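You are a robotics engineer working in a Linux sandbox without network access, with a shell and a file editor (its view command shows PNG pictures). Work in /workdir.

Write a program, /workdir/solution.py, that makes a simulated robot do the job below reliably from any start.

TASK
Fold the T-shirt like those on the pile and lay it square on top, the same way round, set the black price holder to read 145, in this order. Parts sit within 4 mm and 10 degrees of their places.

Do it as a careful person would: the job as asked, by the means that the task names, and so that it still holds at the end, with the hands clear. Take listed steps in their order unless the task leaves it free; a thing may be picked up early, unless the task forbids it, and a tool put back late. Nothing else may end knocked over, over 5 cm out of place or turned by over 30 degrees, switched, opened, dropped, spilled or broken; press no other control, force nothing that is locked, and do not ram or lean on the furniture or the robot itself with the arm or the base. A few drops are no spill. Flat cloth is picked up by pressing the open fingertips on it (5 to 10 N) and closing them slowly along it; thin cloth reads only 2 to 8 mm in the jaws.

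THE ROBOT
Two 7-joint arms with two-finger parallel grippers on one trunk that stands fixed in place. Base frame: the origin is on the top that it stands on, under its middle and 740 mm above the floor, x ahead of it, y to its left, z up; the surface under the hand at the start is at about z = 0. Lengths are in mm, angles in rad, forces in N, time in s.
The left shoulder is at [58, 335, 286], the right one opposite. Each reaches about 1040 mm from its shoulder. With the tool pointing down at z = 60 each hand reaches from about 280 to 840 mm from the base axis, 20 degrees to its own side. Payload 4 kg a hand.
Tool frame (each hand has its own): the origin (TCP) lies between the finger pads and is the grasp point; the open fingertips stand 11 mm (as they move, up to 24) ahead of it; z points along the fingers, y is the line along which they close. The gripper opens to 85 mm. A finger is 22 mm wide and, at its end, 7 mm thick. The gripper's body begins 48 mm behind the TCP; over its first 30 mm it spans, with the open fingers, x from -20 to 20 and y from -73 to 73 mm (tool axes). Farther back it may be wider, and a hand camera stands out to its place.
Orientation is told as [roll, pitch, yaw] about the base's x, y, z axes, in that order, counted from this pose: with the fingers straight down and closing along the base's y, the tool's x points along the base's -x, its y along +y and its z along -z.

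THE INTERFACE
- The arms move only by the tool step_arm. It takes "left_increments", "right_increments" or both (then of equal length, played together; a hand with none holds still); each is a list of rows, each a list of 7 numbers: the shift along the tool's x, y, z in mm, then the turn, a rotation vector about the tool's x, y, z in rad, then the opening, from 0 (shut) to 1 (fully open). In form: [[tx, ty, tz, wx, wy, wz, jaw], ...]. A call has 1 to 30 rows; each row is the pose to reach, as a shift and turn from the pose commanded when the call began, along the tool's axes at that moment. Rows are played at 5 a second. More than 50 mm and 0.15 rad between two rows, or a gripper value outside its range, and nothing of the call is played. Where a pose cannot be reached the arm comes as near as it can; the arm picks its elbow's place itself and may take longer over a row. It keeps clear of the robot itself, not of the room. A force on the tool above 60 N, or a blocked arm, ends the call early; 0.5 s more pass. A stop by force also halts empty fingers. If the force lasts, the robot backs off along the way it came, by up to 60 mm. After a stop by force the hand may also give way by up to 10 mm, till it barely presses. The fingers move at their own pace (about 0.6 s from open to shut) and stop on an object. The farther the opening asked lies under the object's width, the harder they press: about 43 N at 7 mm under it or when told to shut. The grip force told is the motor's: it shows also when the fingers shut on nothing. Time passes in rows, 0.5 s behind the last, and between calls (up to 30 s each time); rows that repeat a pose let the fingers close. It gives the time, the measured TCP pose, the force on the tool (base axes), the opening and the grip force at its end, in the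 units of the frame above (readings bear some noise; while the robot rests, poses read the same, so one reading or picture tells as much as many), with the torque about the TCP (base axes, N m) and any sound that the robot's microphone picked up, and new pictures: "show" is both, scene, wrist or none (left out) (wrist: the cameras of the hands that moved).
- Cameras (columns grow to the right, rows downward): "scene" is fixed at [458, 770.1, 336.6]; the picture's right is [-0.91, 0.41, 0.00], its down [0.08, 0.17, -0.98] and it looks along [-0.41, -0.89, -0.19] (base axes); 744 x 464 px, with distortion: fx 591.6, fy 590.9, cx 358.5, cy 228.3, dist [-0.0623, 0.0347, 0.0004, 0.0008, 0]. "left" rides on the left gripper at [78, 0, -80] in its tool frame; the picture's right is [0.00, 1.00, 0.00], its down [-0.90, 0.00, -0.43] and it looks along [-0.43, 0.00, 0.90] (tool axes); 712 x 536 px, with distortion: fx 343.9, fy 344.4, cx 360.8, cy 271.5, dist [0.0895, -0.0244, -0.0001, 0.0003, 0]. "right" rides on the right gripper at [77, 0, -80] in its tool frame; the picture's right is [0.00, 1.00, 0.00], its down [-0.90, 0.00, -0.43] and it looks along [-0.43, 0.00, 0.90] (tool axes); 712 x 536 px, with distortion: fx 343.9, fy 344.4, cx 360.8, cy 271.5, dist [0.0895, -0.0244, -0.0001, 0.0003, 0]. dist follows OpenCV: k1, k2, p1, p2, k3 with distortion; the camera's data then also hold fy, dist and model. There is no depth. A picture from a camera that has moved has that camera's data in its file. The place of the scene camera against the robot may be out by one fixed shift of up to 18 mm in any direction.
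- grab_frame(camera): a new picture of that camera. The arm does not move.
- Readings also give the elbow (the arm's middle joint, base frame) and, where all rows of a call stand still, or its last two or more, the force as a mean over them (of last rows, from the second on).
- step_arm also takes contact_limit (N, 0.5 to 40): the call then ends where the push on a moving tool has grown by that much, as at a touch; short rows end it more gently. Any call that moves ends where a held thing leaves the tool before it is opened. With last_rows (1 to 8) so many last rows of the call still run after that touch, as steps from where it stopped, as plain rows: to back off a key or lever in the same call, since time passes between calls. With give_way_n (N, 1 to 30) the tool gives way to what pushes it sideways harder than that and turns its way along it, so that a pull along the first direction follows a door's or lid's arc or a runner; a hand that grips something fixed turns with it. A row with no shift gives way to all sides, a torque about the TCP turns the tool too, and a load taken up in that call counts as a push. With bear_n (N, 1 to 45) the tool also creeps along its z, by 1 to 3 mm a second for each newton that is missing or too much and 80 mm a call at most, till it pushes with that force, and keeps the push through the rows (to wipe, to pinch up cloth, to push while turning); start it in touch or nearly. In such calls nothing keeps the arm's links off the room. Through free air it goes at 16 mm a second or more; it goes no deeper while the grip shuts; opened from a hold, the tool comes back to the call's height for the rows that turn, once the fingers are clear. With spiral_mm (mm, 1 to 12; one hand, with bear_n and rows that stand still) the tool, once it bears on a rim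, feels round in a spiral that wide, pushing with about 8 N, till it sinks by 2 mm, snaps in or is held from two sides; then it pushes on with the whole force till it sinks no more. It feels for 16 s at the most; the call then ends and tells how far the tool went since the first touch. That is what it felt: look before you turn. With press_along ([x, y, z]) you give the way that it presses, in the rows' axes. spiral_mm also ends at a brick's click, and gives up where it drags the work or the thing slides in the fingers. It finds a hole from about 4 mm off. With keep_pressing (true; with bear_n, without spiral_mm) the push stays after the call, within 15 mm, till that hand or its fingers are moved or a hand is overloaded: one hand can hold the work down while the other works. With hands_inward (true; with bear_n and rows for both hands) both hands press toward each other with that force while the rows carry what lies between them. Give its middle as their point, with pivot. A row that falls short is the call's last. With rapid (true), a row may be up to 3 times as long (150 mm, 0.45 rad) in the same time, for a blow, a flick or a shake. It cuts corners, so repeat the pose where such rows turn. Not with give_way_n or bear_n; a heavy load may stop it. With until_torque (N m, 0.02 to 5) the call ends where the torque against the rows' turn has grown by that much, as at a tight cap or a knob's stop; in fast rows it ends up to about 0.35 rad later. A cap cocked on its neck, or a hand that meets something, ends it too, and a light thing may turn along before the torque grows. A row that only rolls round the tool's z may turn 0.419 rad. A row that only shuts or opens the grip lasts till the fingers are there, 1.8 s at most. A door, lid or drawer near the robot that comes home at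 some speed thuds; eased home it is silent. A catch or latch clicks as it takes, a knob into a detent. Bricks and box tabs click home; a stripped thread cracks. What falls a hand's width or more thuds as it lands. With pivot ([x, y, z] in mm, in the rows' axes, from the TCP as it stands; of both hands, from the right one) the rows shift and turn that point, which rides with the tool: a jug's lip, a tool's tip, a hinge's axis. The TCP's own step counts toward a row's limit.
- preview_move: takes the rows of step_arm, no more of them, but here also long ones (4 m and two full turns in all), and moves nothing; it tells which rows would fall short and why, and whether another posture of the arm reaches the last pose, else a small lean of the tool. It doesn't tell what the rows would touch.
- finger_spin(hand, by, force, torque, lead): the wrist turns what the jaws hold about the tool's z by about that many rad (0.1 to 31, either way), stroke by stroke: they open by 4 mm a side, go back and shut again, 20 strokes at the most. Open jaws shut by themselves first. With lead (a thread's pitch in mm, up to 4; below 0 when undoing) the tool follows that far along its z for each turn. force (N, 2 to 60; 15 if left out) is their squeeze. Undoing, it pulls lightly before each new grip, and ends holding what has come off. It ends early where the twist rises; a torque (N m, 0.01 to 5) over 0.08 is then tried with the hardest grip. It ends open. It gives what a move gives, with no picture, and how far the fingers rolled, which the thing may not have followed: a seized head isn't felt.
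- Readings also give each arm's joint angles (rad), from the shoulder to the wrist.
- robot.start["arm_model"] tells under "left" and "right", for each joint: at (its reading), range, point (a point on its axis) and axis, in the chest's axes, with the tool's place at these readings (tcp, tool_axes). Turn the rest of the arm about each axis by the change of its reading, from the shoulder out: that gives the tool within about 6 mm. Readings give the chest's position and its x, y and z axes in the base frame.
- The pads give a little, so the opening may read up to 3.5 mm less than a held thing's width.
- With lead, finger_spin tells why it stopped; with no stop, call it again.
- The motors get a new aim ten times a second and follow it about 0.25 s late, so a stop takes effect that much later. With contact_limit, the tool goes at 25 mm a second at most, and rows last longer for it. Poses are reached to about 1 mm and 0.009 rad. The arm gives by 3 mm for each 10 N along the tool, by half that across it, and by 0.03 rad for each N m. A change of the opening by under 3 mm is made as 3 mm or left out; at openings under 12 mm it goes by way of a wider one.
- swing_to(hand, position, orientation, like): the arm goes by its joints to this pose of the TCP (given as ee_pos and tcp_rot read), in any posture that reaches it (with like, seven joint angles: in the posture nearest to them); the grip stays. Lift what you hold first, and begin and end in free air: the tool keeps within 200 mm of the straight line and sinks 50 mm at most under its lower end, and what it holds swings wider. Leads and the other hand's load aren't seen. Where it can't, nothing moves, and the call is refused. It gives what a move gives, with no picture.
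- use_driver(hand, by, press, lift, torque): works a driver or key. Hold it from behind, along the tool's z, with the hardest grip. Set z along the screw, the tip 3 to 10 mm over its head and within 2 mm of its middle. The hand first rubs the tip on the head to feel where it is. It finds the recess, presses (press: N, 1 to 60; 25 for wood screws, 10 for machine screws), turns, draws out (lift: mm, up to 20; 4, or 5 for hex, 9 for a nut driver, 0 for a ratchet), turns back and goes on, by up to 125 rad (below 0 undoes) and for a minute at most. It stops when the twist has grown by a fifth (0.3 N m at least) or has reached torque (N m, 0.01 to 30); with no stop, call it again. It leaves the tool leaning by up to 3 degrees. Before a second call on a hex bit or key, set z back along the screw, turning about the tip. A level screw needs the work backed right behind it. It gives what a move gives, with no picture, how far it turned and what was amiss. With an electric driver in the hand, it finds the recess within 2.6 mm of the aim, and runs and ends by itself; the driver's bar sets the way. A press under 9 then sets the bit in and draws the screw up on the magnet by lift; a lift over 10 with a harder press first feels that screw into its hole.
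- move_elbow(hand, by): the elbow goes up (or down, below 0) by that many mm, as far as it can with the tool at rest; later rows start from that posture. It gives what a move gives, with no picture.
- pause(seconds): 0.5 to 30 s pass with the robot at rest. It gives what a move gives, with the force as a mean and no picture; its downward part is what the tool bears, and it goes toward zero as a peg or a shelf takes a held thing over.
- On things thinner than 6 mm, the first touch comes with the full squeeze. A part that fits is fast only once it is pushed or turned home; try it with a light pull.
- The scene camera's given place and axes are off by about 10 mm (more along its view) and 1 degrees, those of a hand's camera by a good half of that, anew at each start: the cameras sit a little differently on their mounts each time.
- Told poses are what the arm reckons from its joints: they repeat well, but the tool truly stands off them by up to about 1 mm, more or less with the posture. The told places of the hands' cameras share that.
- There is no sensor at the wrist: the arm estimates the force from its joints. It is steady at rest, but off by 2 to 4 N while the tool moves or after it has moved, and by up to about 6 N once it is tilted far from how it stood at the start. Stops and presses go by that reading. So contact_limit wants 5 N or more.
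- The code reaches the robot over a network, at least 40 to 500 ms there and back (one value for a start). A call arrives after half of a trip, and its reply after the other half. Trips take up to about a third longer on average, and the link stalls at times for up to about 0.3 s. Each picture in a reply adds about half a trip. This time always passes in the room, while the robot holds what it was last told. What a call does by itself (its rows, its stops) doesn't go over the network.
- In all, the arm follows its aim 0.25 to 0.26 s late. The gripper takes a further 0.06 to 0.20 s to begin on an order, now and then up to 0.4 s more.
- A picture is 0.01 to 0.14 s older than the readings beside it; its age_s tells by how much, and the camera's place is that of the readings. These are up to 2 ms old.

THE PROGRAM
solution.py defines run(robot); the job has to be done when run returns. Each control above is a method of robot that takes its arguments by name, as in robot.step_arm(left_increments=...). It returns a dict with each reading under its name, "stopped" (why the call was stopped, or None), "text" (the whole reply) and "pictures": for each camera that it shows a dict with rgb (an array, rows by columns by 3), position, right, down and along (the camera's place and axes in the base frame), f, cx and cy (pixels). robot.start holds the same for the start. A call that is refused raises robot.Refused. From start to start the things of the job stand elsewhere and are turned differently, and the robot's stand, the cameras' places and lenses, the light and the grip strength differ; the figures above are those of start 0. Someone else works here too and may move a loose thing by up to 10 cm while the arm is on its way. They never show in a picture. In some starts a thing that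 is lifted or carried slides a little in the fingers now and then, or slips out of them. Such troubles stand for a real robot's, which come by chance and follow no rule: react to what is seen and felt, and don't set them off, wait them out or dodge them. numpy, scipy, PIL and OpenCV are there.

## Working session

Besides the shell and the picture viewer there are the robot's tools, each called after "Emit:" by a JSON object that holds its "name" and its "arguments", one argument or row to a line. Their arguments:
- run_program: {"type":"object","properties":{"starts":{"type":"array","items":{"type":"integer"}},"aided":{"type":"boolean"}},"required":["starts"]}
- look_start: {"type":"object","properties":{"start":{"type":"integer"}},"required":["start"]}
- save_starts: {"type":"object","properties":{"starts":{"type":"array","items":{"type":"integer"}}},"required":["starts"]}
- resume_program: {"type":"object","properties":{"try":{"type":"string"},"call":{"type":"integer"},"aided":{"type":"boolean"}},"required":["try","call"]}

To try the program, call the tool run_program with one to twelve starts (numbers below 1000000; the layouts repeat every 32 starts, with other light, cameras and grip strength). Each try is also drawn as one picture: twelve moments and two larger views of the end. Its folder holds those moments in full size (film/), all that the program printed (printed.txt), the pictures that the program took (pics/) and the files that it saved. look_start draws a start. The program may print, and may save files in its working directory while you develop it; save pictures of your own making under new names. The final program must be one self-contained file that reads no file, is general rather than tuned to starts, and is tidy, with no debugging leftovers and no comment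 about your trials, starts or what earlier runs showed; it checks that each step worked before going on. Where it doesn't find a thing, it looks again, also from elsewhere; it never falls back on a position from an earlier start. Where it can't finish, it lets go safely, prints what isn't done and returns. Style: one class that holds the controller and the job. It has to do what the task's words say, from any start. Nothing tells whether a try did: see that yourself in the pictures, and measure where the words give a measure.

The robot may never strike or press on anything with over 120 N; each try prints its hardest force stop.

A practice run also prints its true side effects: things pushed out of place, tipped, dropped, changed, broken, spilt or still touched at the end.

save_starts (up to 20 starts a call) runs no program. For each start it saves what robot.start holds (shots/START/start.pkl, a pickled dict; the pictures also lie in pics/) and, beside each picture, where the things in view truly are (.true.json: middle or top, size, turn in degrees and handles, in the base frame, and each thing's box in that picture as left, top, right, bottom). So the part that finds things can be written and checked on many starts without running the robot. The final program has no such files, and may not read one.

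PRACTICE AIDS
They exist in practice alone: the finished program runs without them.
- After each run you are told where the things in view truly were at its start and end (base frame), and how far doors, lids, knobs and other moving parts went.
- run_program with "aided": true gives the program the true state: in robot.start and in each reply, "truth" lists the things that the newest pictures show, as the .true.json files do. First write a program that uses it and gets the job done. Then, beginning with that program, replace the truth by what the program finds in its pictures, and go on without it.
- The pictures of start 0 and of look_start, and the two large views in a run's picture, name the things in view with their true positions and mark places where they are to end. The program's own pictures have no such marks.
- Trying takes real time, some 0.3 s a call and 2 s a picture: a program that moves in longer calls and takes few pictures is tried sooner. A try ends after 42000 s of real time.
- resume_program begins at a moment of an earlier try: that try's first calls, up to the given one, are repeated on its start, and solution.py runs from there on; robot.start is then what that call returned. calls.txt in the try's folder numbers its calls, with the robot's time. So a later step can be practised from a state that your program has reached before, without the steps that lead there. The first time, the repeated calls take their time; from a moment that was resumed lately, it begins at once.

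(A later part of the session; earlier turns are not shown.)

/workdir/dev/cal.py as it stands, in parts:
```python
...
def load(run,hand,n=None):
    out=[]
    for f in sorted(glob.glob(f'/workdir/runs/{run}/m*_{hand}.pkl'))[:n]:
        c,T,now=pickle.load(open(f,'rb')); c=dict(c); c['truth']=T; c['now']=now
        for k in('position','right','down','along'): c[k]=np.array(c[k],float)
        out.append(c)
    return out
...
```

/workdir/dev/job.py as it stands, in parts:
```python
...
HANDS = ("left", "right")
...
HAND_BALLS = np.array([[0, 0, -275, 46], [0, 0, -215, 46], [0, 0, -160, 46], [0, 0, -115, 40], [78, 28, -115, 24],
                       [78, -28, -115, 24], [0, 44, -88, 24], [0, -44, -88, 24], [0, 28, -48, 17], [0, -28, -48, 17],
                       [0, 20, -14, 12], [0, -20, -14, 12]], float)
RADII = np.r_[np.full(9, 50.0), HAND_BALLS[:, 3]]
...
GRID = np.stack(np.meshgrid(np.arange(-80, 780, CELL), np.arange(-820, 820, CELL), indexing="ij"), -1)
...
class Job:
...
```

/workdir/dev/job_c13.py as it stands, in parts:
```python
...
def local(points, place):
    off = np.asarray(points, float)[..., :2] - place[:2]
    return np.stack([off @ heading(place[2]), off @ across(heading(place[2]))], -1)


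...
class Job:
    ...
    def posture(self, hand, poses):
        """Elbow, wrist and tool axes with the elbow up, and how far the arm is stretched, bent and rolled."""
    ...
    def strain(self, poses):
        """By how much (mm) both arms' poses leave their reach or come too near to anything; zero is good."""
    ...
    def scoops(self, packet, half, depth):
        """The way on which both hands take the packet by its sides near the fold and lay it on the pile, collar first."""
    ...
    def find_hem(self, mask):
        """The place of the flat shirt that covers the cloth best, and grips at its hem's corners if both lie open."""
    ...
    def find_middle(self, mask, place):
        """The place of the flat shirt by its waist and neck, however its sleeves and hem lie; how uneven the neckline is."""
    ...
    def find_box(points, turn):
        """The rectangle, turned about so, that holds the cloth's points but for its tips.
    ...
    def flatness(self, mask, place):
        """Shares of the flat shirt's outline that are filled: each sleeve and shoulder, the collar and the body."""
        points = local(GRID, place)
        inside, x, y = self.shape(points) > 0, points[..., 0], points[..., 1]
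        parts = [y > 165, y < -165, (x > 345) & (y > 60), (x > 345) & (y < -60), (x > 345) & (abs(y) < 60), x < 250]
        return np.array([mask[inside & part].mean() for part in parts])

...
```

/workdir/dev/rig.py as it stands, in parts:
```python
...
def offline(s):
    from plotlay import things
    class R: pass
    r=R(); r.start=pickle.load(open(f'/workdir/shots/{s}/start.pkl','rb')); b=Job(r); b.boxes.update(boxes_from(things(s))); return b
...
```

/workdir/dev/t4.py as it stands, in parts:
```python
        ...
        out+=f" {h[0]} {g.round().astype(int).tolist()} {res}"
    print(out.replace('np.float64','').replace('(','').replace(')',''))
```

View /workdir/view/a.jpg

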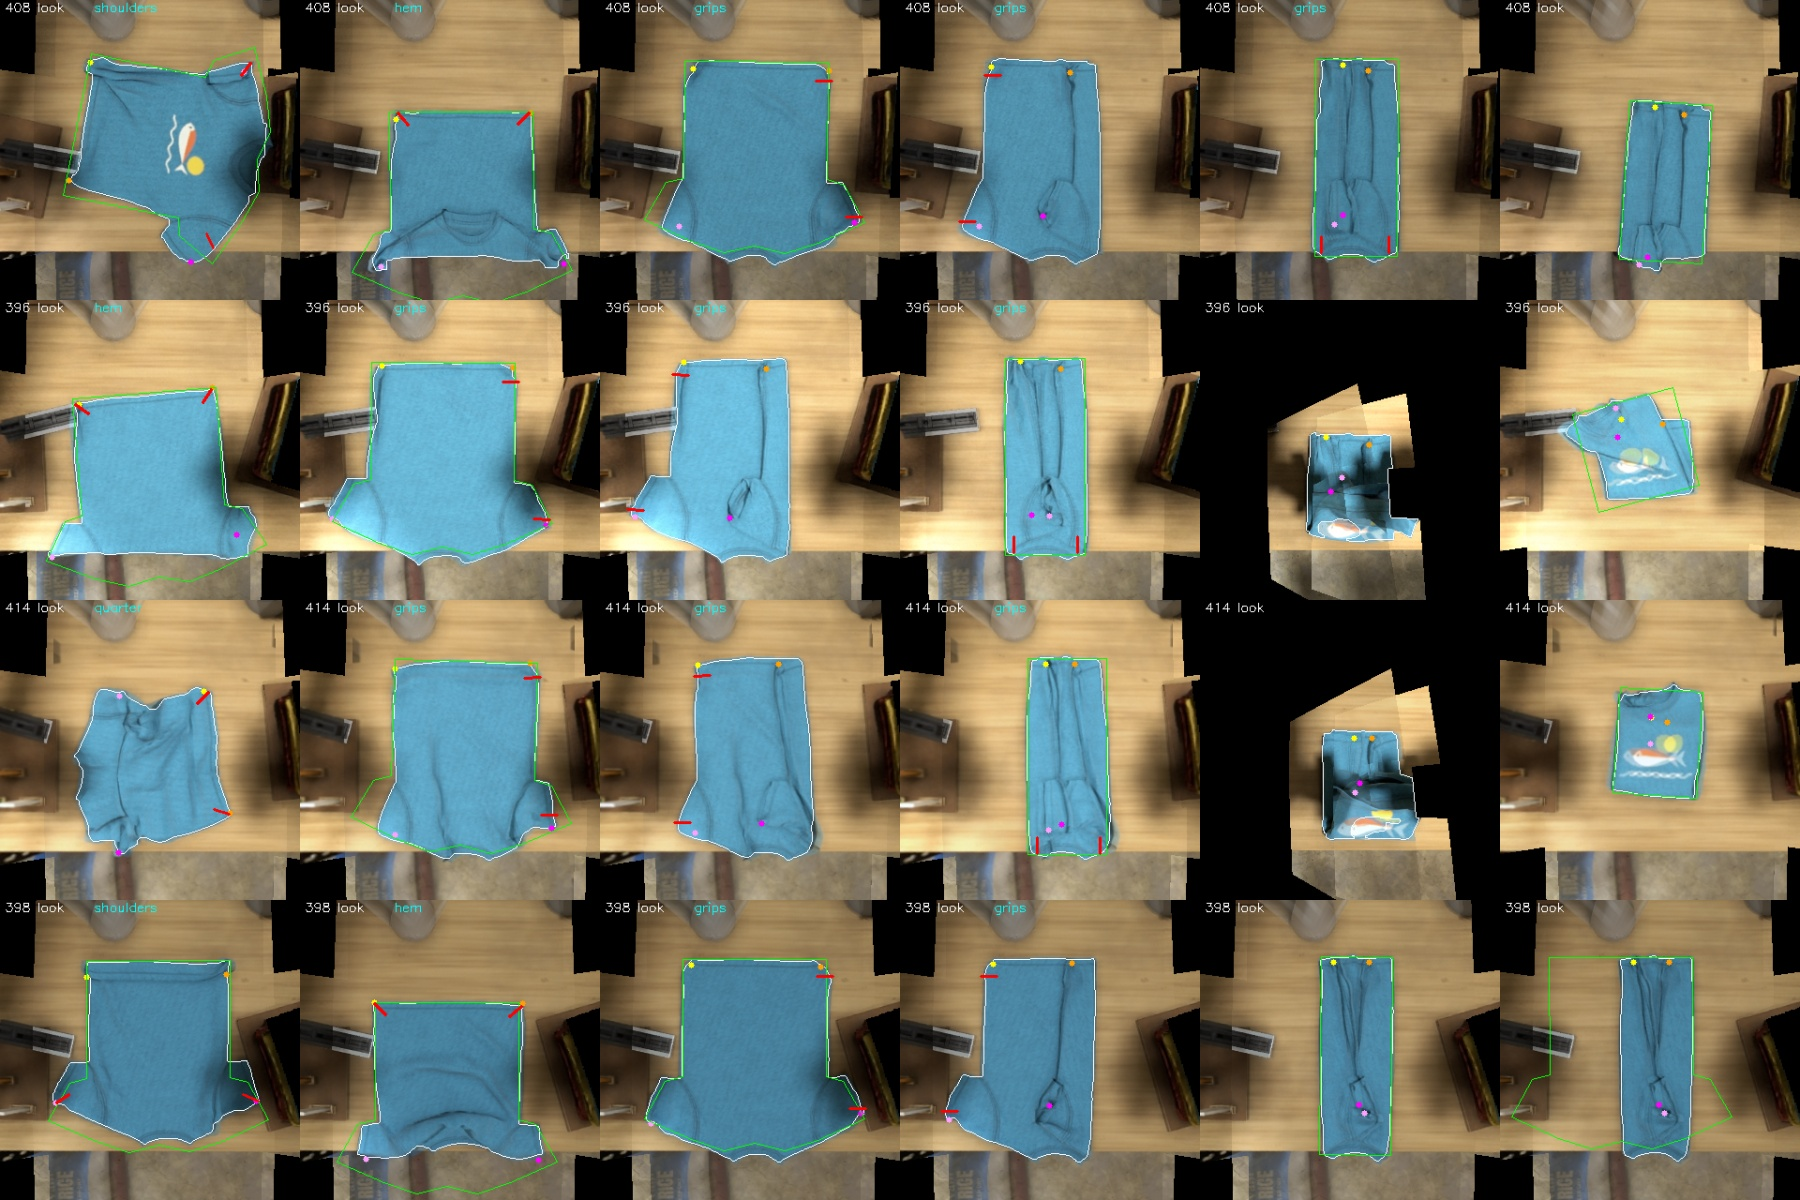

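```bash
cd /workdir/runs; for s in 408 396 393; do echo == $s; awk '/^STRIP/{f=1} f' 055_start$s/log.txt | head -22 | sed 's/np.float32//g;s/np.float64//g;s/array//g' | cut -c1-260; done
```

```text
== 408
STRIP (([ 357.19, -235.98,   -0.  ]), ([209.58,  87.47]), (11.135478726518443))
DO grips
pick cost 3.9 worst 0.1 l [1.49,0.0,-0.0] [1.49,0.0,-0.0] [1.41,-0.0,-0.05] [1.34,0.03,-0.3] [1.26,0.05,-0.32] [1.19,0.09,-0.27] [1.11,0.1,-0.18] [1.02,0.18,-0.18] ; r [-1.52,0.0,0.0] [-1.52,0.0,0.0] [-1.47,0.01,0.04] [-1.42,0.04,0.26] [-1.36,0.06,0.28] [-1.31
[184] step t=603.8 T=10182 l[541,-166,82][1.5,0.0,-0.0]F[1,0,0]g33.7 r[542,-311,79][-1.52,0.0,-0.0]F[0,-1,0]g33.7  
[185] swin t=606.1 T=10184 r[542,-311,80][-1.52,-0.0,-0.0]F[0,-1,0]g33.7  
[186] step t=608.3 T=10208 l[543,-166,7][1.5,0.0,0.0]F[-1,0,-1]g33.7 r[542,-310,8][-1.52,-0.0,0.01]F[-1,1,2]g33.7  
[187] step t=610.6 T=10258 l[544,-167,2][1.49,0.0,0.0]F[-2,2,8]g34.4 r[543,-310,4][-1.52,0.0,0.0]F[-1,1,8]g34.0  
[188] step t=618.0 T=10438 l[544,-168,4][1.49,-0.0,0.0]F[-1,2,9]g5.2 r[543,-311,5][-1.52,0.0,0.0]F[-2,0,8]g8.5  
[189] step t=619.9 T=10484 l[621,-165,45][1.49,-0.01,-0.19]F[0,-1,-1]g4.9 r[621,-311,48][-1.52,0.01,0.15]F[2,0,2]g0.0 stopped in row 5 (right hand): the held thing left the tool; the commanded pose is now the measured one stopped in row 5 (right hand): the hel
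[190] step t=622.0 T=10528 l[543,-168,20][1.49,-0.0,-0.0]F[2,-2,1]g5.2 r[543,-311,20][-1.52,0.0,-0.0]F[2,0,0]g0.0  
[191] step t=624.2 T=10566 l[543,-168,20][1.49,0.0,-0.0]F[1,-1,-1]g34.0 r[542,-312,20][-1.52,0.0,-0.0]F[2,0,0]g34.0  
[192] step t=625.7 T=10587 l[543,-168,110][1.49,0.0,-0.0]F[0,0,0]g34.0 r[542,-311,110][-1.52,0.0,0.0]F[1,0,0]g34.0  
[193] step t=629.1 T=10613 l[373,-97,400][1.57,-0.12,0.0]F[1,0,-2]g85.1 r[374,-359,400][-1.57,-0.12,-0.0]F[1,1,1]g84.8  
[194] grab t=None T=10614  left
[195] grab t=None T=10615  right
STRIP (([ 408.74, -215.99,   -0.06]), ([169.35,  88.36]), (19.168808455733))
CYCLE (True, True, False) 195 10615
LATE
== 396
STRIP (([ 355.1 , -259.86,   -0.  ]), ([209.61,  85.35]), (7.399176804034397))
DO grips
pick cost 3.5 worst 0.1 l [-1.57,0.12,0.0] [-1.57,0.12,0.0] [-1.57,0.13,0.05] [-1.56,0.14,0.28] [-1.54,0.13,0.31] [-1.52,0.13,0.31] [-1.49,0.08,0.19] [-1.45,0.06,0.49] ; r [-1.54,-0.11,0.0] [-1.54,-0.1,0.0] [-1.51,-0.09,0.04] [-1.48,-0.06,0.24] [-1.45,-0.07,0.
[176] step t=540.6 T=8171 l[541,-193,80][-1.57,0.12,-0.0]F[0,1,1]g35.4 r[540,-327,79][-1.54,-0.1,-0.01]F[2,0,0]g33.3  
[177] step t=542.5 T=8192 l[542,-190,7][-1.57,0.12,0.0]F[0,0,1]g32.3 r[542,-327,8][-1.55,-0.11,0.0]F[2,0,2]g33.3  
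[178] step t=544.8 T=8241 l[543,-191,4][-1.57,0.12,0.0]F[0,1,8]g32.6 r[542,-327,4][-1.55,-0.11,0.0]F[3,0,8]g33.7  
[179] step t=551.9 T=8436 l[542,-192,4][-1.57,0.12,0.0]F[0,1,8]g6.1 r[543,-326,5][-1.54,-0.11,0.0]F[0,0,8]g2.4  
[180] step t=556.2 T=8546 l[411,-192,116][-1.57,0.15,0.13]F[1,0,1]g2.4 r[412,-326,119][-1.54,-0.1,0.14]F[3,0,0]g2.4  
[181] grab t=None T=8550  left
[182] grab t=None T=8556  right
ROLL (([-45.49,   9.82]), (-0.02487090866576569), (134.133378218591))
[183] step t=559.0 T=8621 l[252,-180,26][-1.56,0.14,0.51]F[2,1,1]g2.4 r[247,-316,25][-1.55,0.0,-0.19]F[2,0,1]g2.4  
[184] step t=560.5 T=8659 l[252,-180,26][-1.56,0.14,0.51]F[2,1,1]g34.3 r[247,-315,25][-1.55,0.01,-0.2]F[1,0,1]g34.3  
[185] step t=561.9 T=8689 l[230,-181,107][-1.5,0.31,0.3]F[1,0,0]g34.3 r[228,-315,106][-1.64,0.05,-0.16]F[2,-1,0]g34.3  
[186] step t=568.6 T=8758 l[359,-133,400][1.58,-0.12,0.0]F[1,0,0]g83.3 r[360,-392,399][-1.57,-0.12,-0.01]F[0,0,-1]g83.6  
[187] grab t=None T=8759  left
[188] grab t=None T=8760  right
PACKET (([ 339.99, -279.35,    3.4 ]), ([107.16, 110.89]), (0.8277484978233851), (25.20129689156572), np.True_)
CYCLE (True, True, False) 188 8759
LATE
== 393
STRIP (([ 361.29, -248.84,    0.01]), ([209.74,  83.05]), (15.315093009096984))
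DO grips
pick cost 3.8 worst 0.1 l [1.52,-0.02,-0.02] [1.52,-0.0,-0.0] [1.46,-0.02,-0.06] [1.41,-0.02,-0.34] [1.35,-0.0,-0.36] [1.3,0.05,-0.3] [1.24,0.06,-0.2] [1.17,0.12,-0.13] ; r [-1.52,0.0,0.0] [-1.52,0.0,0.0] [-1.47,0.01,0.03] [-1.43,0.03,0.27] [-1.38,0.05,0.29] [
[135] step t=438.1 T=6862 l[545,-182,81][1.52,-0.03,-0.02]F[-1,-1,-2]g34.0 r[542,-313,80][-1.51,0.0,0.0]F[0,-1,-1]g33.7  
[136] swin t=441.0 T=6865 r[544,-315,80][-1.52,0.0,0.0]F[0,-2,-2]g33.7  
[137] step t=443.2 T=6893 l[545,-182,8][1.52,0.0,-0.0]F[0,-3,0]g34.0 r[544,-314,8][-1.52,-0.01,-0.0]F[1,-1,-1]g33.7  
[138] step t=445.7 T=6955 l[546,-183,3][1.52,-0.0,-0.0]F[-2,-2,8]g34.0 r[544,-314,3][-1.52,-0.01,-0.0]F[0,-1,8]g34.0  
[139] step t=452.5 T=7173 l[546,-184,4][1.52,-0.01,-0.0]F[-2,0,8]g7.9 r[544,-314,4][-1.52,-0.0,-0.0]F[0,-2,8]g2.9  
[140] step t=456.9 T=7313 l[415,-185,113][1.52,0.02,-0.12]F[2,1,-2]g4.0 r[413,-315,118][-1.52,0.01,0.12]F[1,1,-1]g2.3  
[141] grab t=None T=7323  left
[142] grab t=None T=7339  right
ROLL (([-51.08,   6.83]), (-0.023167510089219245), (129.4221711410177))
[143] step t=461.2 T=7452 l[251,-178,27][1.15,0.21,-0.15]F[0,-1,-2]g4.0 r[249,-306,25][-1.41,0.04,-0.2]F[2,0,0]g2.3  
[144] step t=462.7 T=7491 l[251,-177,27][1.15,0.21,-0.15]F[0,0,-2]g34.0 r[249,-306,26][-1.41,0.04,-0.2]F[2,0,0]g34.4  
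[145] step t=464.7 T=7524 l[231,-177,104][1.11,0.12,-0.21]F[-1,-2,0]g34.0 r[228,-306,106][-1.41,0.08,-0.15]F[0,-1,-1]g34.4  
[146] step t=467.1 T=7527 l[360,-123,402][1.57,-0.12,-0.0]F[-1,0,-1]g85.1 r[361,-384,400][-1.57,-0.12,-0.0]F[0,-2,-3]g85.1  
[147] grab t=None T=7528  left
[148] grab t=None T=7529  right
PACKET (([ 326.9 , -241.96,    3.18]), ([114.79,  84.72]), (0.9709438048545559), (10.685751311320828), np.True_)
CYCLE (True, True, True) 148 7529
[149] step t=472.1 T=7533 l[360,-124,401][1.57,-0.12,-0.0]F[-1,0,-1]g85.1 r[390,-480,329][-0.0,0.0,0.0]F[2,0,1]g85.1  
[150] step t=474.6 T=7535 l[363,131,268][1.91,-0.25,0.0]F[-2,-2,0]g85.1 r[390,-479,330][-0.0,0.0,0.0]F[2,0,1]g85.1  
```

```bash
cd /workdir/dev; cat > t62.py <<'E'
# neck offset from the found middle in the flat lay, and crease positions after each fold
import sys,glob,pickle,re,os
from rig import *
b=offline(1); b.edge=557; job.note=lambda *a:None
for d in sorted(sum([glob.glob(f'/workdir/runs/{r}_start*') for r in sys.argv[1:]],[])):
    S=[pickle.load(open(f,'rb')) for f in sorted(glob.glob(d+'/s[0-9]*.pkl'))]
    b.edge=746 if int(d.split('start')[1])%32 in(0,3,21) else 557
    for k,(m,v,t,name) in enumerate(S):
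        if not t or not m.any() or k<2: continue
        pl,half,fill,ex=Job.find_box(GRID[m],0.0)
        if fill>.85 and 65<half[1]<110 and half[0]>180 and S[k-2][0].sum()*4>115000:
            m0,_,t0,_=S[k-2]; p,c=b.find_hem(m0); p,un=b.find_middle(m0,p); sh=b.flatness(m0,p)
            n0=local(np.array(t0[0]['neck']),p); n1=local(np.array(S[k-1][2][0]['neck']),p); n2=local(np.array(t[0]['neck']),p); q=local(GRID[m],p); q0=local(GRID[m0],p)
            e=lambda q,a,c:np.percentile(q[(q[:,0]>a)&(q[:,0]<c),1],[0.5,99.5]).round().astype(int).tolist()
            print(d[-3:],'neck',round(n0[1]),round(n1[1]),round(n2[1]),'sleeves',e(q0,290,375),'waist',e(q0,100,200),'-> hem',e(q,10,60),'mid',e(q,180,230),'sh',e(q,330,385),sh[:4].round(2),round(un,1))
E
python3 t62.py 053 055
```

```text
322 neck 9 8 4 sleeves [-176, 176] waist [-150, 151] -> hem [-75, 76] mid [-87, 81] sh [-90, 77] [0.15 0.18 0.87 0.61] 1.6
324 neck -1 0 -1 sleeves [-231, 229] waist [-151, 154] -> hem [-78, 72] mid [-80, 90] sh [-74, 88] [0.69 0.72 0.69 0.76] 1.6
324 neck 0 3 -4 sleeves [-200, 171] waist [-154, 155] -> hem [-81, 84] mid [-88, 89] sh [-90, 85] [0.1  0.5  0.79 0.74] 1.2
325 neck -2 -1 -6 sleeves [-216, 214] waist [-152, 158] -> hem [-80, 90] mid [-68, 86] sh [-47, 80] [0.72 0.71 0.6  0.73] 1.0
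326 neck -6 -5 -8 sleeves [-234, 190] waist [-157, 149] -> hem [-81, 87] mid [-95, 96] sh [-96, 92] [0.28 0.81 0.79 0.83] 2.5
326 neck -1 3 -1 sleeves [-231, 214] waist [-153, 152] -> hem [-70, 72] mid [-85, 85] sh [-99, 92] [0.85 0.84 0.91 0.83] 1.2
327 neck 4 7 1 sleeves [-230, 182] waist [-156, 152] -> hem [-75, 89] mid [-85, 85] sh [-92, 80] [0.26 0.84 0.83 0.65] 2.4
327 neck 4 4 1 sleeves [-205, 197] waist [-148, 152] -> hem [-90, 84] mid [-90, 88] sh [-94, 84] [0.48 0.6  0.95 0.64] 1.5
330 neck -3 3 -5 sleeves [-201, 178] waist [-152, 153] -> hem [-85, 81] mid [-92, 90] sh [-96, 86] [0.22 0.61 0.81 0.78] 3.1
333 neck 6 9 3 sleeves [-183, 182] waist [-154, 152] -> hem [-76, 80] mid [-83, 83] sh [-82, 75] [0.22 0.3  0.79 0.75] 1.8
336 neck -5 1 -3 sleeves [-232, 198] waist [-154, 152] -> hem [-78, 75] mid [-81, 86] sh [-77, 87] [0.58 0.76 0.77 0.66] 2.2
341 neck 4 12 8 sleeves [-173, 196] waist [-156, 156] -> hem [-81, 82] mid [-81, 90] sh [-79, 92] [0.51 0.25 0.71 0.85] 1.2
341 neck -1 -5 -8 sleeves [-200, 175] waist [-153, 151] -> hem [-82, 90] mid [-89, 89] sh [-90, 75] [0.25 0.39 0.59 0.57] 2.4
343 neck -3 0 -2 sleeves [-217, 217] waist [-153, 153] -> hem [-83, 76] mid [-76, 95] sh [-64, 101] [0.77 0.82 0.73 0.85] 2.3
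343 neck -5 -2 -8 sleeves [-226, 204] waist [-154, 156] -> hem [-80, 85] mid [-80, 82] sh [-85, 72] [0.72 0.77 0.71 0.82] 3.2
347 neck -8 -8 -15 sleeves [-224, 183] waist [-150, 147] -> hem [-77, 86] mid [-82, 95] sh [-98, 91] [0.28 0.78 0.66 0.75] 2.6
347 neck 0 3 -5 sleeves [-192, 212] waist [-152, 150] -> hem [-83, 84] mid [-94, 80] sh [-96, 72] [0.68 0.45 0.67 0.9 ] 2.6
347 neck 0 1 -6 sleeves [-198, 194] waist [-155, 152] -> hem [-83, 79] mid [-86, 87] sh [-82, 89] [0.45 0.49 0.61 0.67] 2.7
384 neck -1 3 0 sleeves [-213, 182] waist [-151, 156] -> hem [-90, 76] mid [-92, 78] sh [-103, 73] [0.36 0.73 0.65 0.75] 1.6
384 neck 0 7 9 sleeves [-230, 203] waist [-157, 155] -> hem [-78, 83] mid [-76, 86] sh [-69, 83] [0.53 0.67 0.65 0.74] 2.4
387 neck -1 2 -2 sleeves [-195, 179] waist [-158, 156] -> hem [-83, 81] mid [-89, 75] sh [-92, 78] [0.35 0.49 0.83 0.72] 2.0
389 neck 0 5 -3 sleeves [-189, 189] waist [-155, 152] -> hem [-81, 81] mid [-91, 81] sh [-89, 73] [0.38 0.41 0.83 0.77] 1.2
389 neck 0 5 5 sleeves [-199, 187] waist [-151, 152] -> hem [-82, 85] mid [-79, 90] sh [-75, 83] [0.33 0.67 0.75 0.85] 1.5
393 neck -2 5 -5 sleeves [-206, 179] waist [-157, 155] -> hem [-74, 79] mid [-85, 85] sh [-88, 80] [0.24 0.69 0.87 0.78] 2.5
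396 neck 0 10 6 sleeves [-236, 216] waist [-157, 150] -> hem [-84, 80] mid [-82, 90] sh [-77, 94] [0.83 0.87 0.88 0.77] 3.6
398 neck 1 2 0 sleeves [-227, 221] waist [-154, 155] -> hem [-68, 81] mid [-72, 78] sh [-70, 73] [0.8  0.87 0.85 0.83] 2.0
401 neck 1 3 -3 sleeves [-192, 222] waist [-153, 156] -> hem [-93, 78] mid [-94, 88] sh [-89, 86] [0.79 0.45 0.71 0.83] 1.7
403 neck -1 6 -1 sleeves [-201, 201] waist [-153, 153] -> hem [-71, 82] mid [-83, 87] sh [-90, 78] [0.55 0.59 0.85 0.78] 1.9
408 neck 0 1 -2 sleeves [-189, 217] waist [-152, 153] -> hem [-78, 83] mid [-84, 92] sh [-86, 94] [0.75 0.37 0.84 0.76] 2.5
412 neck -4 2 4 sleeves [-228, 216] waist [-154, 154] -> hem [-83, 82] mid [-84, 95] sh [-79, 94] [0.7  0.84 0.59 0.86] 1.6
414 neck -8 -8 -15 sleeves [-184, 184] waist [-152, 151] -> hem [-74, 79] mid [-83, 89] sh [-80, 92] [0.36 0.28 0.58 0.78] 1.5
415 neck -3 2 1 sleeves [-186, 198] waist [-156, 156] -> hem [-82, 84] mid [-85, 93] sh [-80, 92] [0.55 0.38 0.75 0.87] 2.0
```

```bash
cd /workdir/runs; sed -n 183,192p 055_start408/calls.txt | cut -c1-250; ls 055_start408/pics | head -5; ls 055_start408/pics | wc -l; cat 055_start408/pics/$(ls 055_start408/pics | grep json | tail -1) | head -c 600; echo; grep -B2 -A1 "out of reach" 055_start387/log.txt | cut -c1-330 | head -20; df -h /workdir | tail -1
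```

```text
183 597.9 s grab_frame
184 603.8 s step_arm
185 606.1 s swing_to
186 608.3 s step_arm
187 610.6 s step_arm
188 618.0 s step_arm
189 619.9 s step_arm
190 622.0 s step_arm
191 624.2 s step_arm
192 625.7 s step_arm
000_left.json
000_left.png
000_right.json
000_right.png
000_scene.json
86
{"position": [373.2, -449.0, 494.1], "right": [-1.0, 0.0032, 0.004], "down": [0.0048, 0.8446, 0.5353], "along": [-0.0017, 0.5353, -0.8446], "f": 343.9, "cx": 360.8, "cy": 271.5, "fy": 344.4, "dist": [0.0895, -0.0244, -0.0001, 0.0003, 0], "model": "radial", "age_s": 0.034}
WIDER -4.6493622104295795
[159] step t=467.1 T=7038 l[241,-513,255][-0.45,0.0,-0.85]F[0,-3,1]g6.1 r[205,-618,255][-0.34,0.0,0.85]F[-1,1,-1]g6.1  
[160] step t=470.7 T=7180 l[118,-471,97][-0.44,-0.0,-0.85]F[2,-3,2]g6.1 r[77,-572,90][-0.34,0.0,0.85]F[0,0,1]g6.1  left hand out of reach, approached as far as the arm can: row 11 (row 11: the arm would meet the robot's body; short by 10.0 mm and 0.0 rad)
[161] step t=471.8 T=7219 l[118,-471,97][-0.44,-0.0,-0.85]F[1,-3,1]g33.9 r[77,-572,90][-0.34,0.0,0.85]F[0,0,1]g33.9  
[162] step t=472.6 T=7244 l[119,-470,97][-0.44,0.0,-0.85]F[1,-3,2]g33.9 r[71,-590,92][-0.34,0.0,0.85]F[-1,0,-1]g33.9  left hand out of reach, approached as far as the arm can: row 1 (row 1: the arm would meet the robot's body; short by 17.0 mm and 0.0 rad)
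[163] step t=474.3 T=7272 l[119,-471,97][-0.44,-0.0,-0.85]F[1,-3,2]g85.1 r[71,-590,92][-0.35,0.0,0.85]F[1,0,-2]g85.1  
[164] step t=475.1 T=7273 l[119,-471,97][-0.44,-0.0,-0.85]F[1,-3,2]g85.1 r[71,-590,92][-0.35,0.0,0.85]F[1,0,-2]g85.1  left hand out of reach, approached as far as the arm can: row 1 (row 1: the arm would meet the robot's body; short by 40.0 mm and 0.035 rad)
[165] swin t=480.1 T=7277 l[390,480,331][0.0,0.0,0.0]F[2,-1,2]g85.1  
/dev/vda        252G   19G   63G  23% /
```

```bash
cd /workdir/runs; grep -h "out of reach" 055_*/log.txt | grep -v "^ODD" | cut -c1-215 | sed 's/F\[[^]]*\]//g'; awk '/^PACKET/{n++} n==2' 055_start389/log.txt | sed -n 12,30p | cut -c1-200
```

```text
[123] step t=372.8 T=6021 l[432,-201,268][0.82,0.0,-0.07]g60.5 r[557,-334,257][-2.14,-0.16,-0.02]g60.9  left hand out of reach, approached as far as the arm can: row 8 (row 8: the arm would meet th
[266] step t=797.4 T=11157 l[560,-201,452][-3.63,-0.5,0.06]g3.1 r[241,-198,454][-2.13,-0.0,0.0]g3.1 stopped in row 6 (right hand): the force on the tool changed by as much as was asked; the command
[160] step t=470.7 T=7180 l[118,-471,97][-0.44,-0.0,-0.85]g6.1 r[77,-572,90][-0.34,0.0,0.85]g6.1  left hand out of reach, approached as far as the arm can: row 11 (row 11: the arm would meet the rob
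[162] step t=472.6 T=7244 l[119,-470,97][-0.44,0.0,-0.85]g33.9 r[71,-590,92][-0.34,0.0,0.85]g33.9  left hand out of reach, approached as far as the arm can: row 1 (row 1: the arm would meet the ro
[164] step t=475.1 T=7273 l[119,-471,97][-0.44,-0.0,-0.85]g85.1 r[71,-590,92][-0.35,0.0,0.85]g85.1  left hand out of reach, approached as far as the arm can: row 1 (row 1: the arm would meet the ro
[332] step t=945.6 T=12119 l[346,-115,77][-2.24,0.0,0.85]g51.2 r[377,-336,75][0.2,0.0,0.85]g51.2  left hand out of reach, approached as far as the arm can: row 5 (row 5: the arm would meet the rob
[333] step t=946.4 T=12120 l[346,-115,77][-2.24,0.0,0.85]g51.2  left hand out of reach, approached as far as the arm can: row 1 (row 1: the arm would meet the robot's body; short by 3.0 mm and 0.122 rad)
[336] step t=951.6 T=12124 l[346,-115,77][-2.24,0.0,0.85]g51.2 r[377,-334,22][0.2,-0.01,0.85]g51.2  left hand out of reach, approached as far as the arm can: row 1 (row 1: the arm would meet the r
[339] step t=954.8 T=12127 l[346,-115,77][-2.24,0.0,0.85]g51.7 r[376,-332,22][0.2,-0.01,0.85]g50.8  left hand out of reach, approached as far as the arm can: row 1 (row 1: the arm would meet the r
[78] step t=259.2 T=4862 l[268,-226,448][-0.94,0.2,-0.12]g4.3 r[529,-229,454][0.48,0.09,0.02]g7.6  left hand out of reach, approached as far as the arm can: row 22 (row 22: the arm would meet the 
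[75] step t=226.3 T=4890 l[186,-219,450][-0.55,0.13,-0.2]g3.5 r[605,-221,454][0.53,0.11,0.07]g2.9  right hand out of reach, approached as far as the arm can: row 7 (row 7: joint 6 at its end (1 is
[330] step t=941.8 T=12116 l[346,-116,80][3.54,-0.0,0.85]F[-2,-1,1]g51.2 r[377,-336,79][0.2,0.0,0.85]F[-3,3,-2]g51.2  
ODD left [0.846, 0.675, 0.0, 2.393, -2.798, 0.78, -1.6] [ 347.08 -115.18   80.66   -2.74   -0.      0.85] [238.0, 136.9, 613.9]
[331] swin t=943.7 T=12117 l[347,-115,81][-2.74,-0.0,0.85]F[-4,-1,1]g51.2  
ODD left [1.855, 0.853, 0.841, 2.361, -3.054, 0.572, -2.433] [ 346.19 -115.45   77.16   -2.24    0.      0.85] [-23.0, 21.1, 559.0]
[332] step t=945.6 T=12119 l[346,-115,77][-2.24,0.0,0.85]F[-3,0,1]g51.2 r[377,-336,75][0.2,0.0,0.85]F[-4,3,-3]g51.2  left hand out of reach, approached as far as the arm can: row 5 (row 5: the arm wou
ODD left [1.855, 0.855, 0.841, 2.363, -3.056, 0.574, -2.431] [ 346.29 -115.15   76.86   -2.24    0.      0.85] [-23.1, 20.0, 557.9]
[333] step t=946.4 T=12120 l[346,-115,77][-2.24,0.0,0.85]F[-3,0,1]g51.2  left hand out of reach, approached as far as the arm can: row 1 (row 1: the arm would meet the robot's body; short by 3.0 mm an
ODD left [1.855, 0.855, 0.84, 2.363, -3.056, 0.574, -2.431] [ 346.27 -115.18   76.86   -2.24    0.      0.85] [-23.1, 20.0, 557.9]
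[334] step t=949.7 T=12123 r[377,-334,22][0.2,-0.01,0.85]F[-4,2,-2]g51.2 stopped in row 14 (right hand): the force on the tool changed by as much as was asked; the commanded pose now lies on the row's
ODD left [1.855, 0.855, 0.84, 2.363, -3.056, 0.574, -2.431] [ 346.27 -115.18   76.86   -2.24    0.      0.85] [-23.1, 20.0, 557.9]
[335] step t=950.5 T=12123 l[346,-115,77][-2.24,0.0,0.85]F[-3,0,1]g51.2 r[377,-335,22][0.2,-0.01,0.85]F[-4,2,-1]g51.2  
ODD left [1.855, 0.855, 0.84, 2.363, -3.056, 0.574, -2.431] [ 346.27 -115.28   76.86   -2.24    0.      0.85] [-23.1, 20.0, 557.9]
[336] step t=951.6 T=12124 l[346,-115,77][-2.24,0.0,0.85]F[-3,0,1]g51.2 r[377,-334,22][0.2,-0.01,0.85]F[-4,2,-2]g51.2  left hand out of reach, approached as far as the arm can: row 1 (row 1: the arm w
ODD left [1.855, 0.855, 0.84, 2.363, -3.056, 0.574, -2.431] [ 346.27 -115.28   76.86   -2.24    0.      0.85] [-23.1, 20.0, 557.9]
[337] step t=952.8 T=12125 l[346,-115,77][-2.24,0.0,0.85]F[-3,0,1]g0.0 r[376,-333,22][0.2,-0.01,0.85]F[-4,2,-3]g0.0  
GAPS [0.0, 0.0]
ODD left [1.855, 0.855, 0.84, 2.363, -3.056, 0.574, -2.431] [ 346.27 -115.28   76.76   -2.24    0.      0.85] [-23.1, 20.0, 557.9]
[338] step t=954.0 T=12126 l[346,-115,77][-2.24,0.0,0.85]F[-3,0,1]g51.7 r[376,-333,22][0.2,-0.01,0.85]F[-5,2,-2]g50.8  
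ODD left [1.855, 0.855, 0.84, 2.363, -3.056, 0.574, -2.431] [ 346.27 -115.28   76.76   -2.24    0.      0.85] [-23.1, 20.0, 557.9]
```

```bash
cd /workdir/dev; cat t60.py; grep -A12 "^WIDER" ../runs/055_start387/log.txt | grep "^ODD" | cut -c1-200; grep -h "^MAP\|^PILE" ../runs/055_start38[47]/log.txt ../runs/053_start341/log.txt | cut -c1-200; python3 - <<'E'
import pickle
st=pickle.load(open('/workdir/shots/1/start.pkl','rb'))
print(st['arm_model']['left']['range'])
E
```

```text
from rig import *
import glob,re
job.note=lambda *a:None
num=lambda l:[float(x) for x in re.findall(r'-?\d+\.?\d*(?:e-?\d+)?',re.sub(r'float\d\d','',l))]
def j5(b,h,p):
    e,w,T,_,bend,roll=b.posture(h,p); u,f=unit(e-b.shoulder[h]),unit(w-e); n=unit(np.cross(u,f))
    return SIDE[h]*np.arctan2(T[:,2]@n,T[:,2]@np.cross(n,f)),bend,roll,p[3]-bearing(w-b.shoulder[h])
C=pickle.load(open('scoop_cases.pkl','rb')) if os.path.exists('scoop_cases.pkl') else []
if not C:
  for d in sorted(glob.glob('../runs/05[35]_start*')):
    if '053_start339' in d: continue
    b=offline(1); b.boxes={k:v for k,v in b.boxes.items() if k in('foot','pole')}; b.map_table(pickle.load(open(d+'/survey.pkl','rb'))[0])
    for l in open(d+'/log.txt'):
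        if l.startswith('PACKET'): v=num(l); C.append((d[-3:],{k:getattr(b,k) for k in('boxes','pile','ahead','wall')},np.array(v[:3]),np.array(v[3:5])))
  pickle.dump(C,open('scoop_cases.pkl','wb'))
b=offline(1)
for n,st,p,half in C:
    b.__dict__.update(st); W=b.scoops(p,half,27); P={h:np.array([w[h] for w in W]) for h in HANDS}; o=[]
    for h in HANDS:
        J=np.array([j5(b,h,q) for q in P[h]]); z=axes(P[h][2])[:,2]; side=-SIDE[h]*b.ahead; toe=side*wrap(bearing(z)-p[2])+np.pi/2
        o.append(f"{h[0]} toe{toe:+.1f} tilt{np.hypot(*P[h][2,4:]):.2f} j5 {J[2,0]:+.1f},{J[9,0]:+.1f} bend{J[:,1].min():.2f} roll{J[2,2]:+.1f},{J[9,2]:+.1f} ab{J[2,3]:+.1f},{J[9,3]:+.1f}")
    print(n,*o,round(b.strain(P).max()))
MAP (array([ 220.08, -551.7 ,   -0.21]), np.float32(0.8717781), np.float64(746.0), np.float64(-200.54126846220677))
PILE (array([ 220.08, -551.7 ,   -0.21]), array([ 210.4 , -552.12,   -0.21]), np.float32(0.87993646), 3)
PILE (array([ 210.4 , -552.12,   -0.21]), array([ 212.15, -552.08,   -0.21]), np.float32(0.8769554), 3)
MAP (array([ 148.44, -540.05,   -0.34]), np.float32(0.8636863), np.float64(748.0), np.float64(-196.46725403817914))
PILE (array([ 148.44, -540.05,   -0.34]), array([ 138.49, -536.06,   -0.34]), np.float32(0.8729862), 3)
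MAP (array([ 129.54, -543.61,   -0.19]), np.float32(0.88517773), np.float64(744.0), np.float64(-203.12934131736526))
PILE (array([ 129.54, -543.61,   -0.19]), array([ 118.73, -542.34,   -0.21]), np.float32(0.88977766), 3)
PILE (array([ 118.73, -542.34,   -0.21]), array([ 117.69, -541.99,   -0.21]), np.float32(0.88557774), 3)
[[-3.05433, 3.05433], [-2.19911, 2.19911], [-3.05433, 3.05433], [0.03491, 2.53073], [-3.05433, 3.05433], [-2.04204, 2.04204], [-3.05433, 3.05433]]
```

```bash
cd /workdir/dev; for r in 053_start341 048_start195 048_start192 055_start384; do grep -A5 "^WIDER" ../runs/$r/log.txt | grep "^\[" | cut -c1-250| sed 's/F\[[^]]*\]//g' | sed -n '2p;4p;7p;9p'; done; cat > t63.py <<'E'
from rig import *
job.note=lambda *a:None
C=pickle.load(open('scoop_cases.pkl','rb')); b=offline(1)
def balls(b,h,p):
    e,w,T,*_=b.posture(h,p); s=b.shoulder[h]
    return np.concatenate([s+(e-s)*np.linspace(0,1,5)[:,None],e+(w-e)*np.linspace(.25,1,4)[:,None],p[:3]+HAND_BALLS[:,:3]@T.T])
for n,st,p,half in C:
    if st['ahead']>0: continue
    b.__dict__.update(st); W=b.scoops(p,half,27); P={h:np.array([w[h] for w in W]) for h in HANDS}
    print(n,b.pile,b.strain(P).max(1).round())
    for k in (9,10):
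        L,R=balls(b,'left',P['left'][k]),balls(b,'right',P['right'][k]); D=np.linalg.norm(L[:,None]-R,axis=-1)-RADII-RADII[:,None]
        print('  ',P['left'][k],'elbow',L[4].round(),'wrist',L[8].round(),'min',D.min().round(),np.unravel_index(D.argmin(),D.shape),'Relbow',R[4].round(),R[8].round())
print(b.shoulder)
E
python3 t63.py
```

```text
[166] step t=463.9 T=3949 l[97,-475,116][-0.61,0.0,-0.84]g6.9 r[66,-594,108][-0.21,-0.0,0.84]g6.0  left hand out of reach, approached as far as the arm can: row 10 (row 10: the arm would meet the robot's body; short by 9.0 mm and 0.0
[168] step t=466.4 T=3980 l[98,-474,116][-0.61,-0.0,-0.85]g33.6 r[60,-611,103][-0.21,-0.0,0.85]g34.0  left hand out of reach, approached as far as the arm can: row 1 (row 1: the arm would meet the robot's body; short by 17.0 mm and 0.
[315] step t=874.5 T=7169 l[100,-471,112][-0.61,0.01,-0.85]g6.0 r[67,-599,109][-0.21,-0.0,0.85]g8.8  left hand out of reach, approached as far as the arm can: row 10 (row 10: the arm would meet the robot's body; short by 5.0 mm and 0
[317] step t=876.5 T=7187 l[101,-469,113][-0.62,0.01,-0.85]g34.0 r[61,-617,104][-0.21,-0.0,0.85]g34.0  left hand out of reach, approached as far as the arm can: row 1 (row 1: the arm would meet the robot's body; short by 16.0 mm and
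[156] step t=409.3 T=3828 l[120,-462,97][-0.44,0.0,-0.85]g5.5 r[74,-575,90][-0.34,-0.0,0.86]g6.7  left hand out of reach, approached as far as the arm can: row 11 (row 11: the arm would meet the robot's body; short by 10.0 mm and 0.0
[158] step t=412.0 T=3865 l[122,-456,98][-0.44,0.0,-0.85]g33.6 r[67,-593,92][-0.34,-0.0,0.86]g34.1  left hand out of reach, approached as far as the arm can: row 1 (row 1: the arm would meet the robot's body; short by 12.0 mm and 0
[141] step t=397.6 T=3991 l[174,-479,91][0.03,-0.01,-0.85]g6.8 r[149,-606,90][-0.18,-0.0,0.85]g5.5  
[143] step t=400.1 T=4031 l[173,-462,92][0.02,-0.0,-0.85]g34.0 r[142,-642,93][-0.19,-0.0,0.85]g33.5  left hand out of reach, approached as far as the arm can: row 2 (row 2: the arm would meet the robot's body; short by 19.0 mm and 0.
[179] step t=530.8 T=7891 l[178,-480,91][-0.4,-0.0,-0.85]g5.6 r[151,-603,90][-0.21,0.0,0.85]g5.9  
[181] step t=534.1 T=7953 l[199,-430,197][-0.41,-0.0,-0.85]g33.6 r[140,-658,197][-0.21,-0.0,0.85]g33.9  
[402] step t=1222.0 T=13958 l[190,-483,89][-0.31,-0.0,-0.85]g5.9 r[165,-607,91][-0.21,0.0,0.85]g7.7  
[404] step t=1225.4 T=13988 l[207,-430,197][-0.31,0.0,-0.85]g33.9 r[152,-661,195][-0.2,-0.0,0.85]g33.6  
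341 [ 129.54 -543.61   -0.19] [ 0.  2.  2.  0.  0.  0.  0.  0.  0. 10.  0.  8.]
   [  95.98 -477.9    90.     -0.49    0.     -0.85] elbow [152. -18. 504.] wrist [ 215. -257.  310.] min 29.0 (np.int64(10), np.int64(0)) Relbow [  38. -648.  560.] [  26. -838.  310.]
   [ 122.03 -429.46   96.     -0.49    0.     -0.85] elbow [168.   7. 533.] wrist [ 241. -209.  316.] min 50.0 (np.int64(11), np.int64(0)) Relbow [  33. -667.  536.] [  15. -892.  316.]
341 [ 129.54 -543.61   -0.19] [0. 2. 2. 0. 0. 0. 0. 0. 0. 8. 0. 5.]
   [ 100.56 -470.79   90.     -0.49    0.     -0.85] elbow [154. -14. 508.] wrist [ 219. -250.  310.] min 33.0 (np.int64(10), np.int64(0)) Relbow [  39. -651.  557.] [  27. -846.  310.]
   [ 126.62 -422.35   96.     -0.49    0.     -0.85] elbow [171.  11. 536.] wrist [ 245. -202.  316.] min 54.0 (np.int64(11), np.int64(0)) Relbow [  34. -671.  531.] [  16. -900.  316.]
384 [ 220.08 -551.7    -0.21] [ 0.  2.  2.  0.  0. 20.  4.  0.  0.  6.  0.  0.]
   [ 186.83 -481.98   90.     -0.41    0.     -0.85] elbow [193. -12. 491.] wrist [ 286. -252.  310.] min 94.0 (np.int64(19), np.int64(20)) Relbow [  91. -652.  555.] [ 111. -848.  310.]
   [ 208.52 -431.44   96.     -0.41    0.     -0.85] elbow [207.  14. 522.] wrist [ 307. -201.  316.] min 118.0 (np.int64(11), np.int64(0)) Relbow [  84. -672.  530.] [  99. -901.  316.]
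384 [ 220.08 -551.7    -0.21] [0. 6. 2. 0. 0. 0. 0. 0. 0. 6. 0. 0.]
   [ 196.25 -488.32   90.     -0.21    0.     -0.85] elbow [171. -10. 507.] wrist [ 247. -243.  310.] min 82.0 (np.int64(10), np.int64(0)) Relbow [  98. -650.  555.] [ 122. -846.  310.]
   [ 207.46 -434.48   96.     -0.21    0.     -0.85] elbow [180.  17. 540.] wrist [ 259. -189.  316.] min 96.0 (np.int64(11), np.int64(0)) Relbow [  90. -671.  531.] [ 111. -899.  316.]
387 [ 148.44 -540.05   -0.34] [ 0. 13.  2.  0.  0.  0.  0.  0.  0.  6.  0.  2.]
   [ 124.94 -468.72   90.     -0.34    0.     -0.85] elbow [149.  -7. 521.] wrist [ 209. -233.  310.] min 35.0 (np.int64(10), np.int64(0)) Relbow [  23. -639.  569.] [   1. -817.  310.]
   [ 143.35 -416.89   96.     -0.34    0.     -0.85] elbow [162.  19. 550.] wrist [ 227. -181.  316.] min 56.0 (np.int64(11), np.int64(0)) Relbow [  13. -657.  547.] [ -17. -868.  316.]
{'left': array([ 59.8, 330.1, 285.6]), 'right': array([  59.8, -329.9,  285.6])}
```

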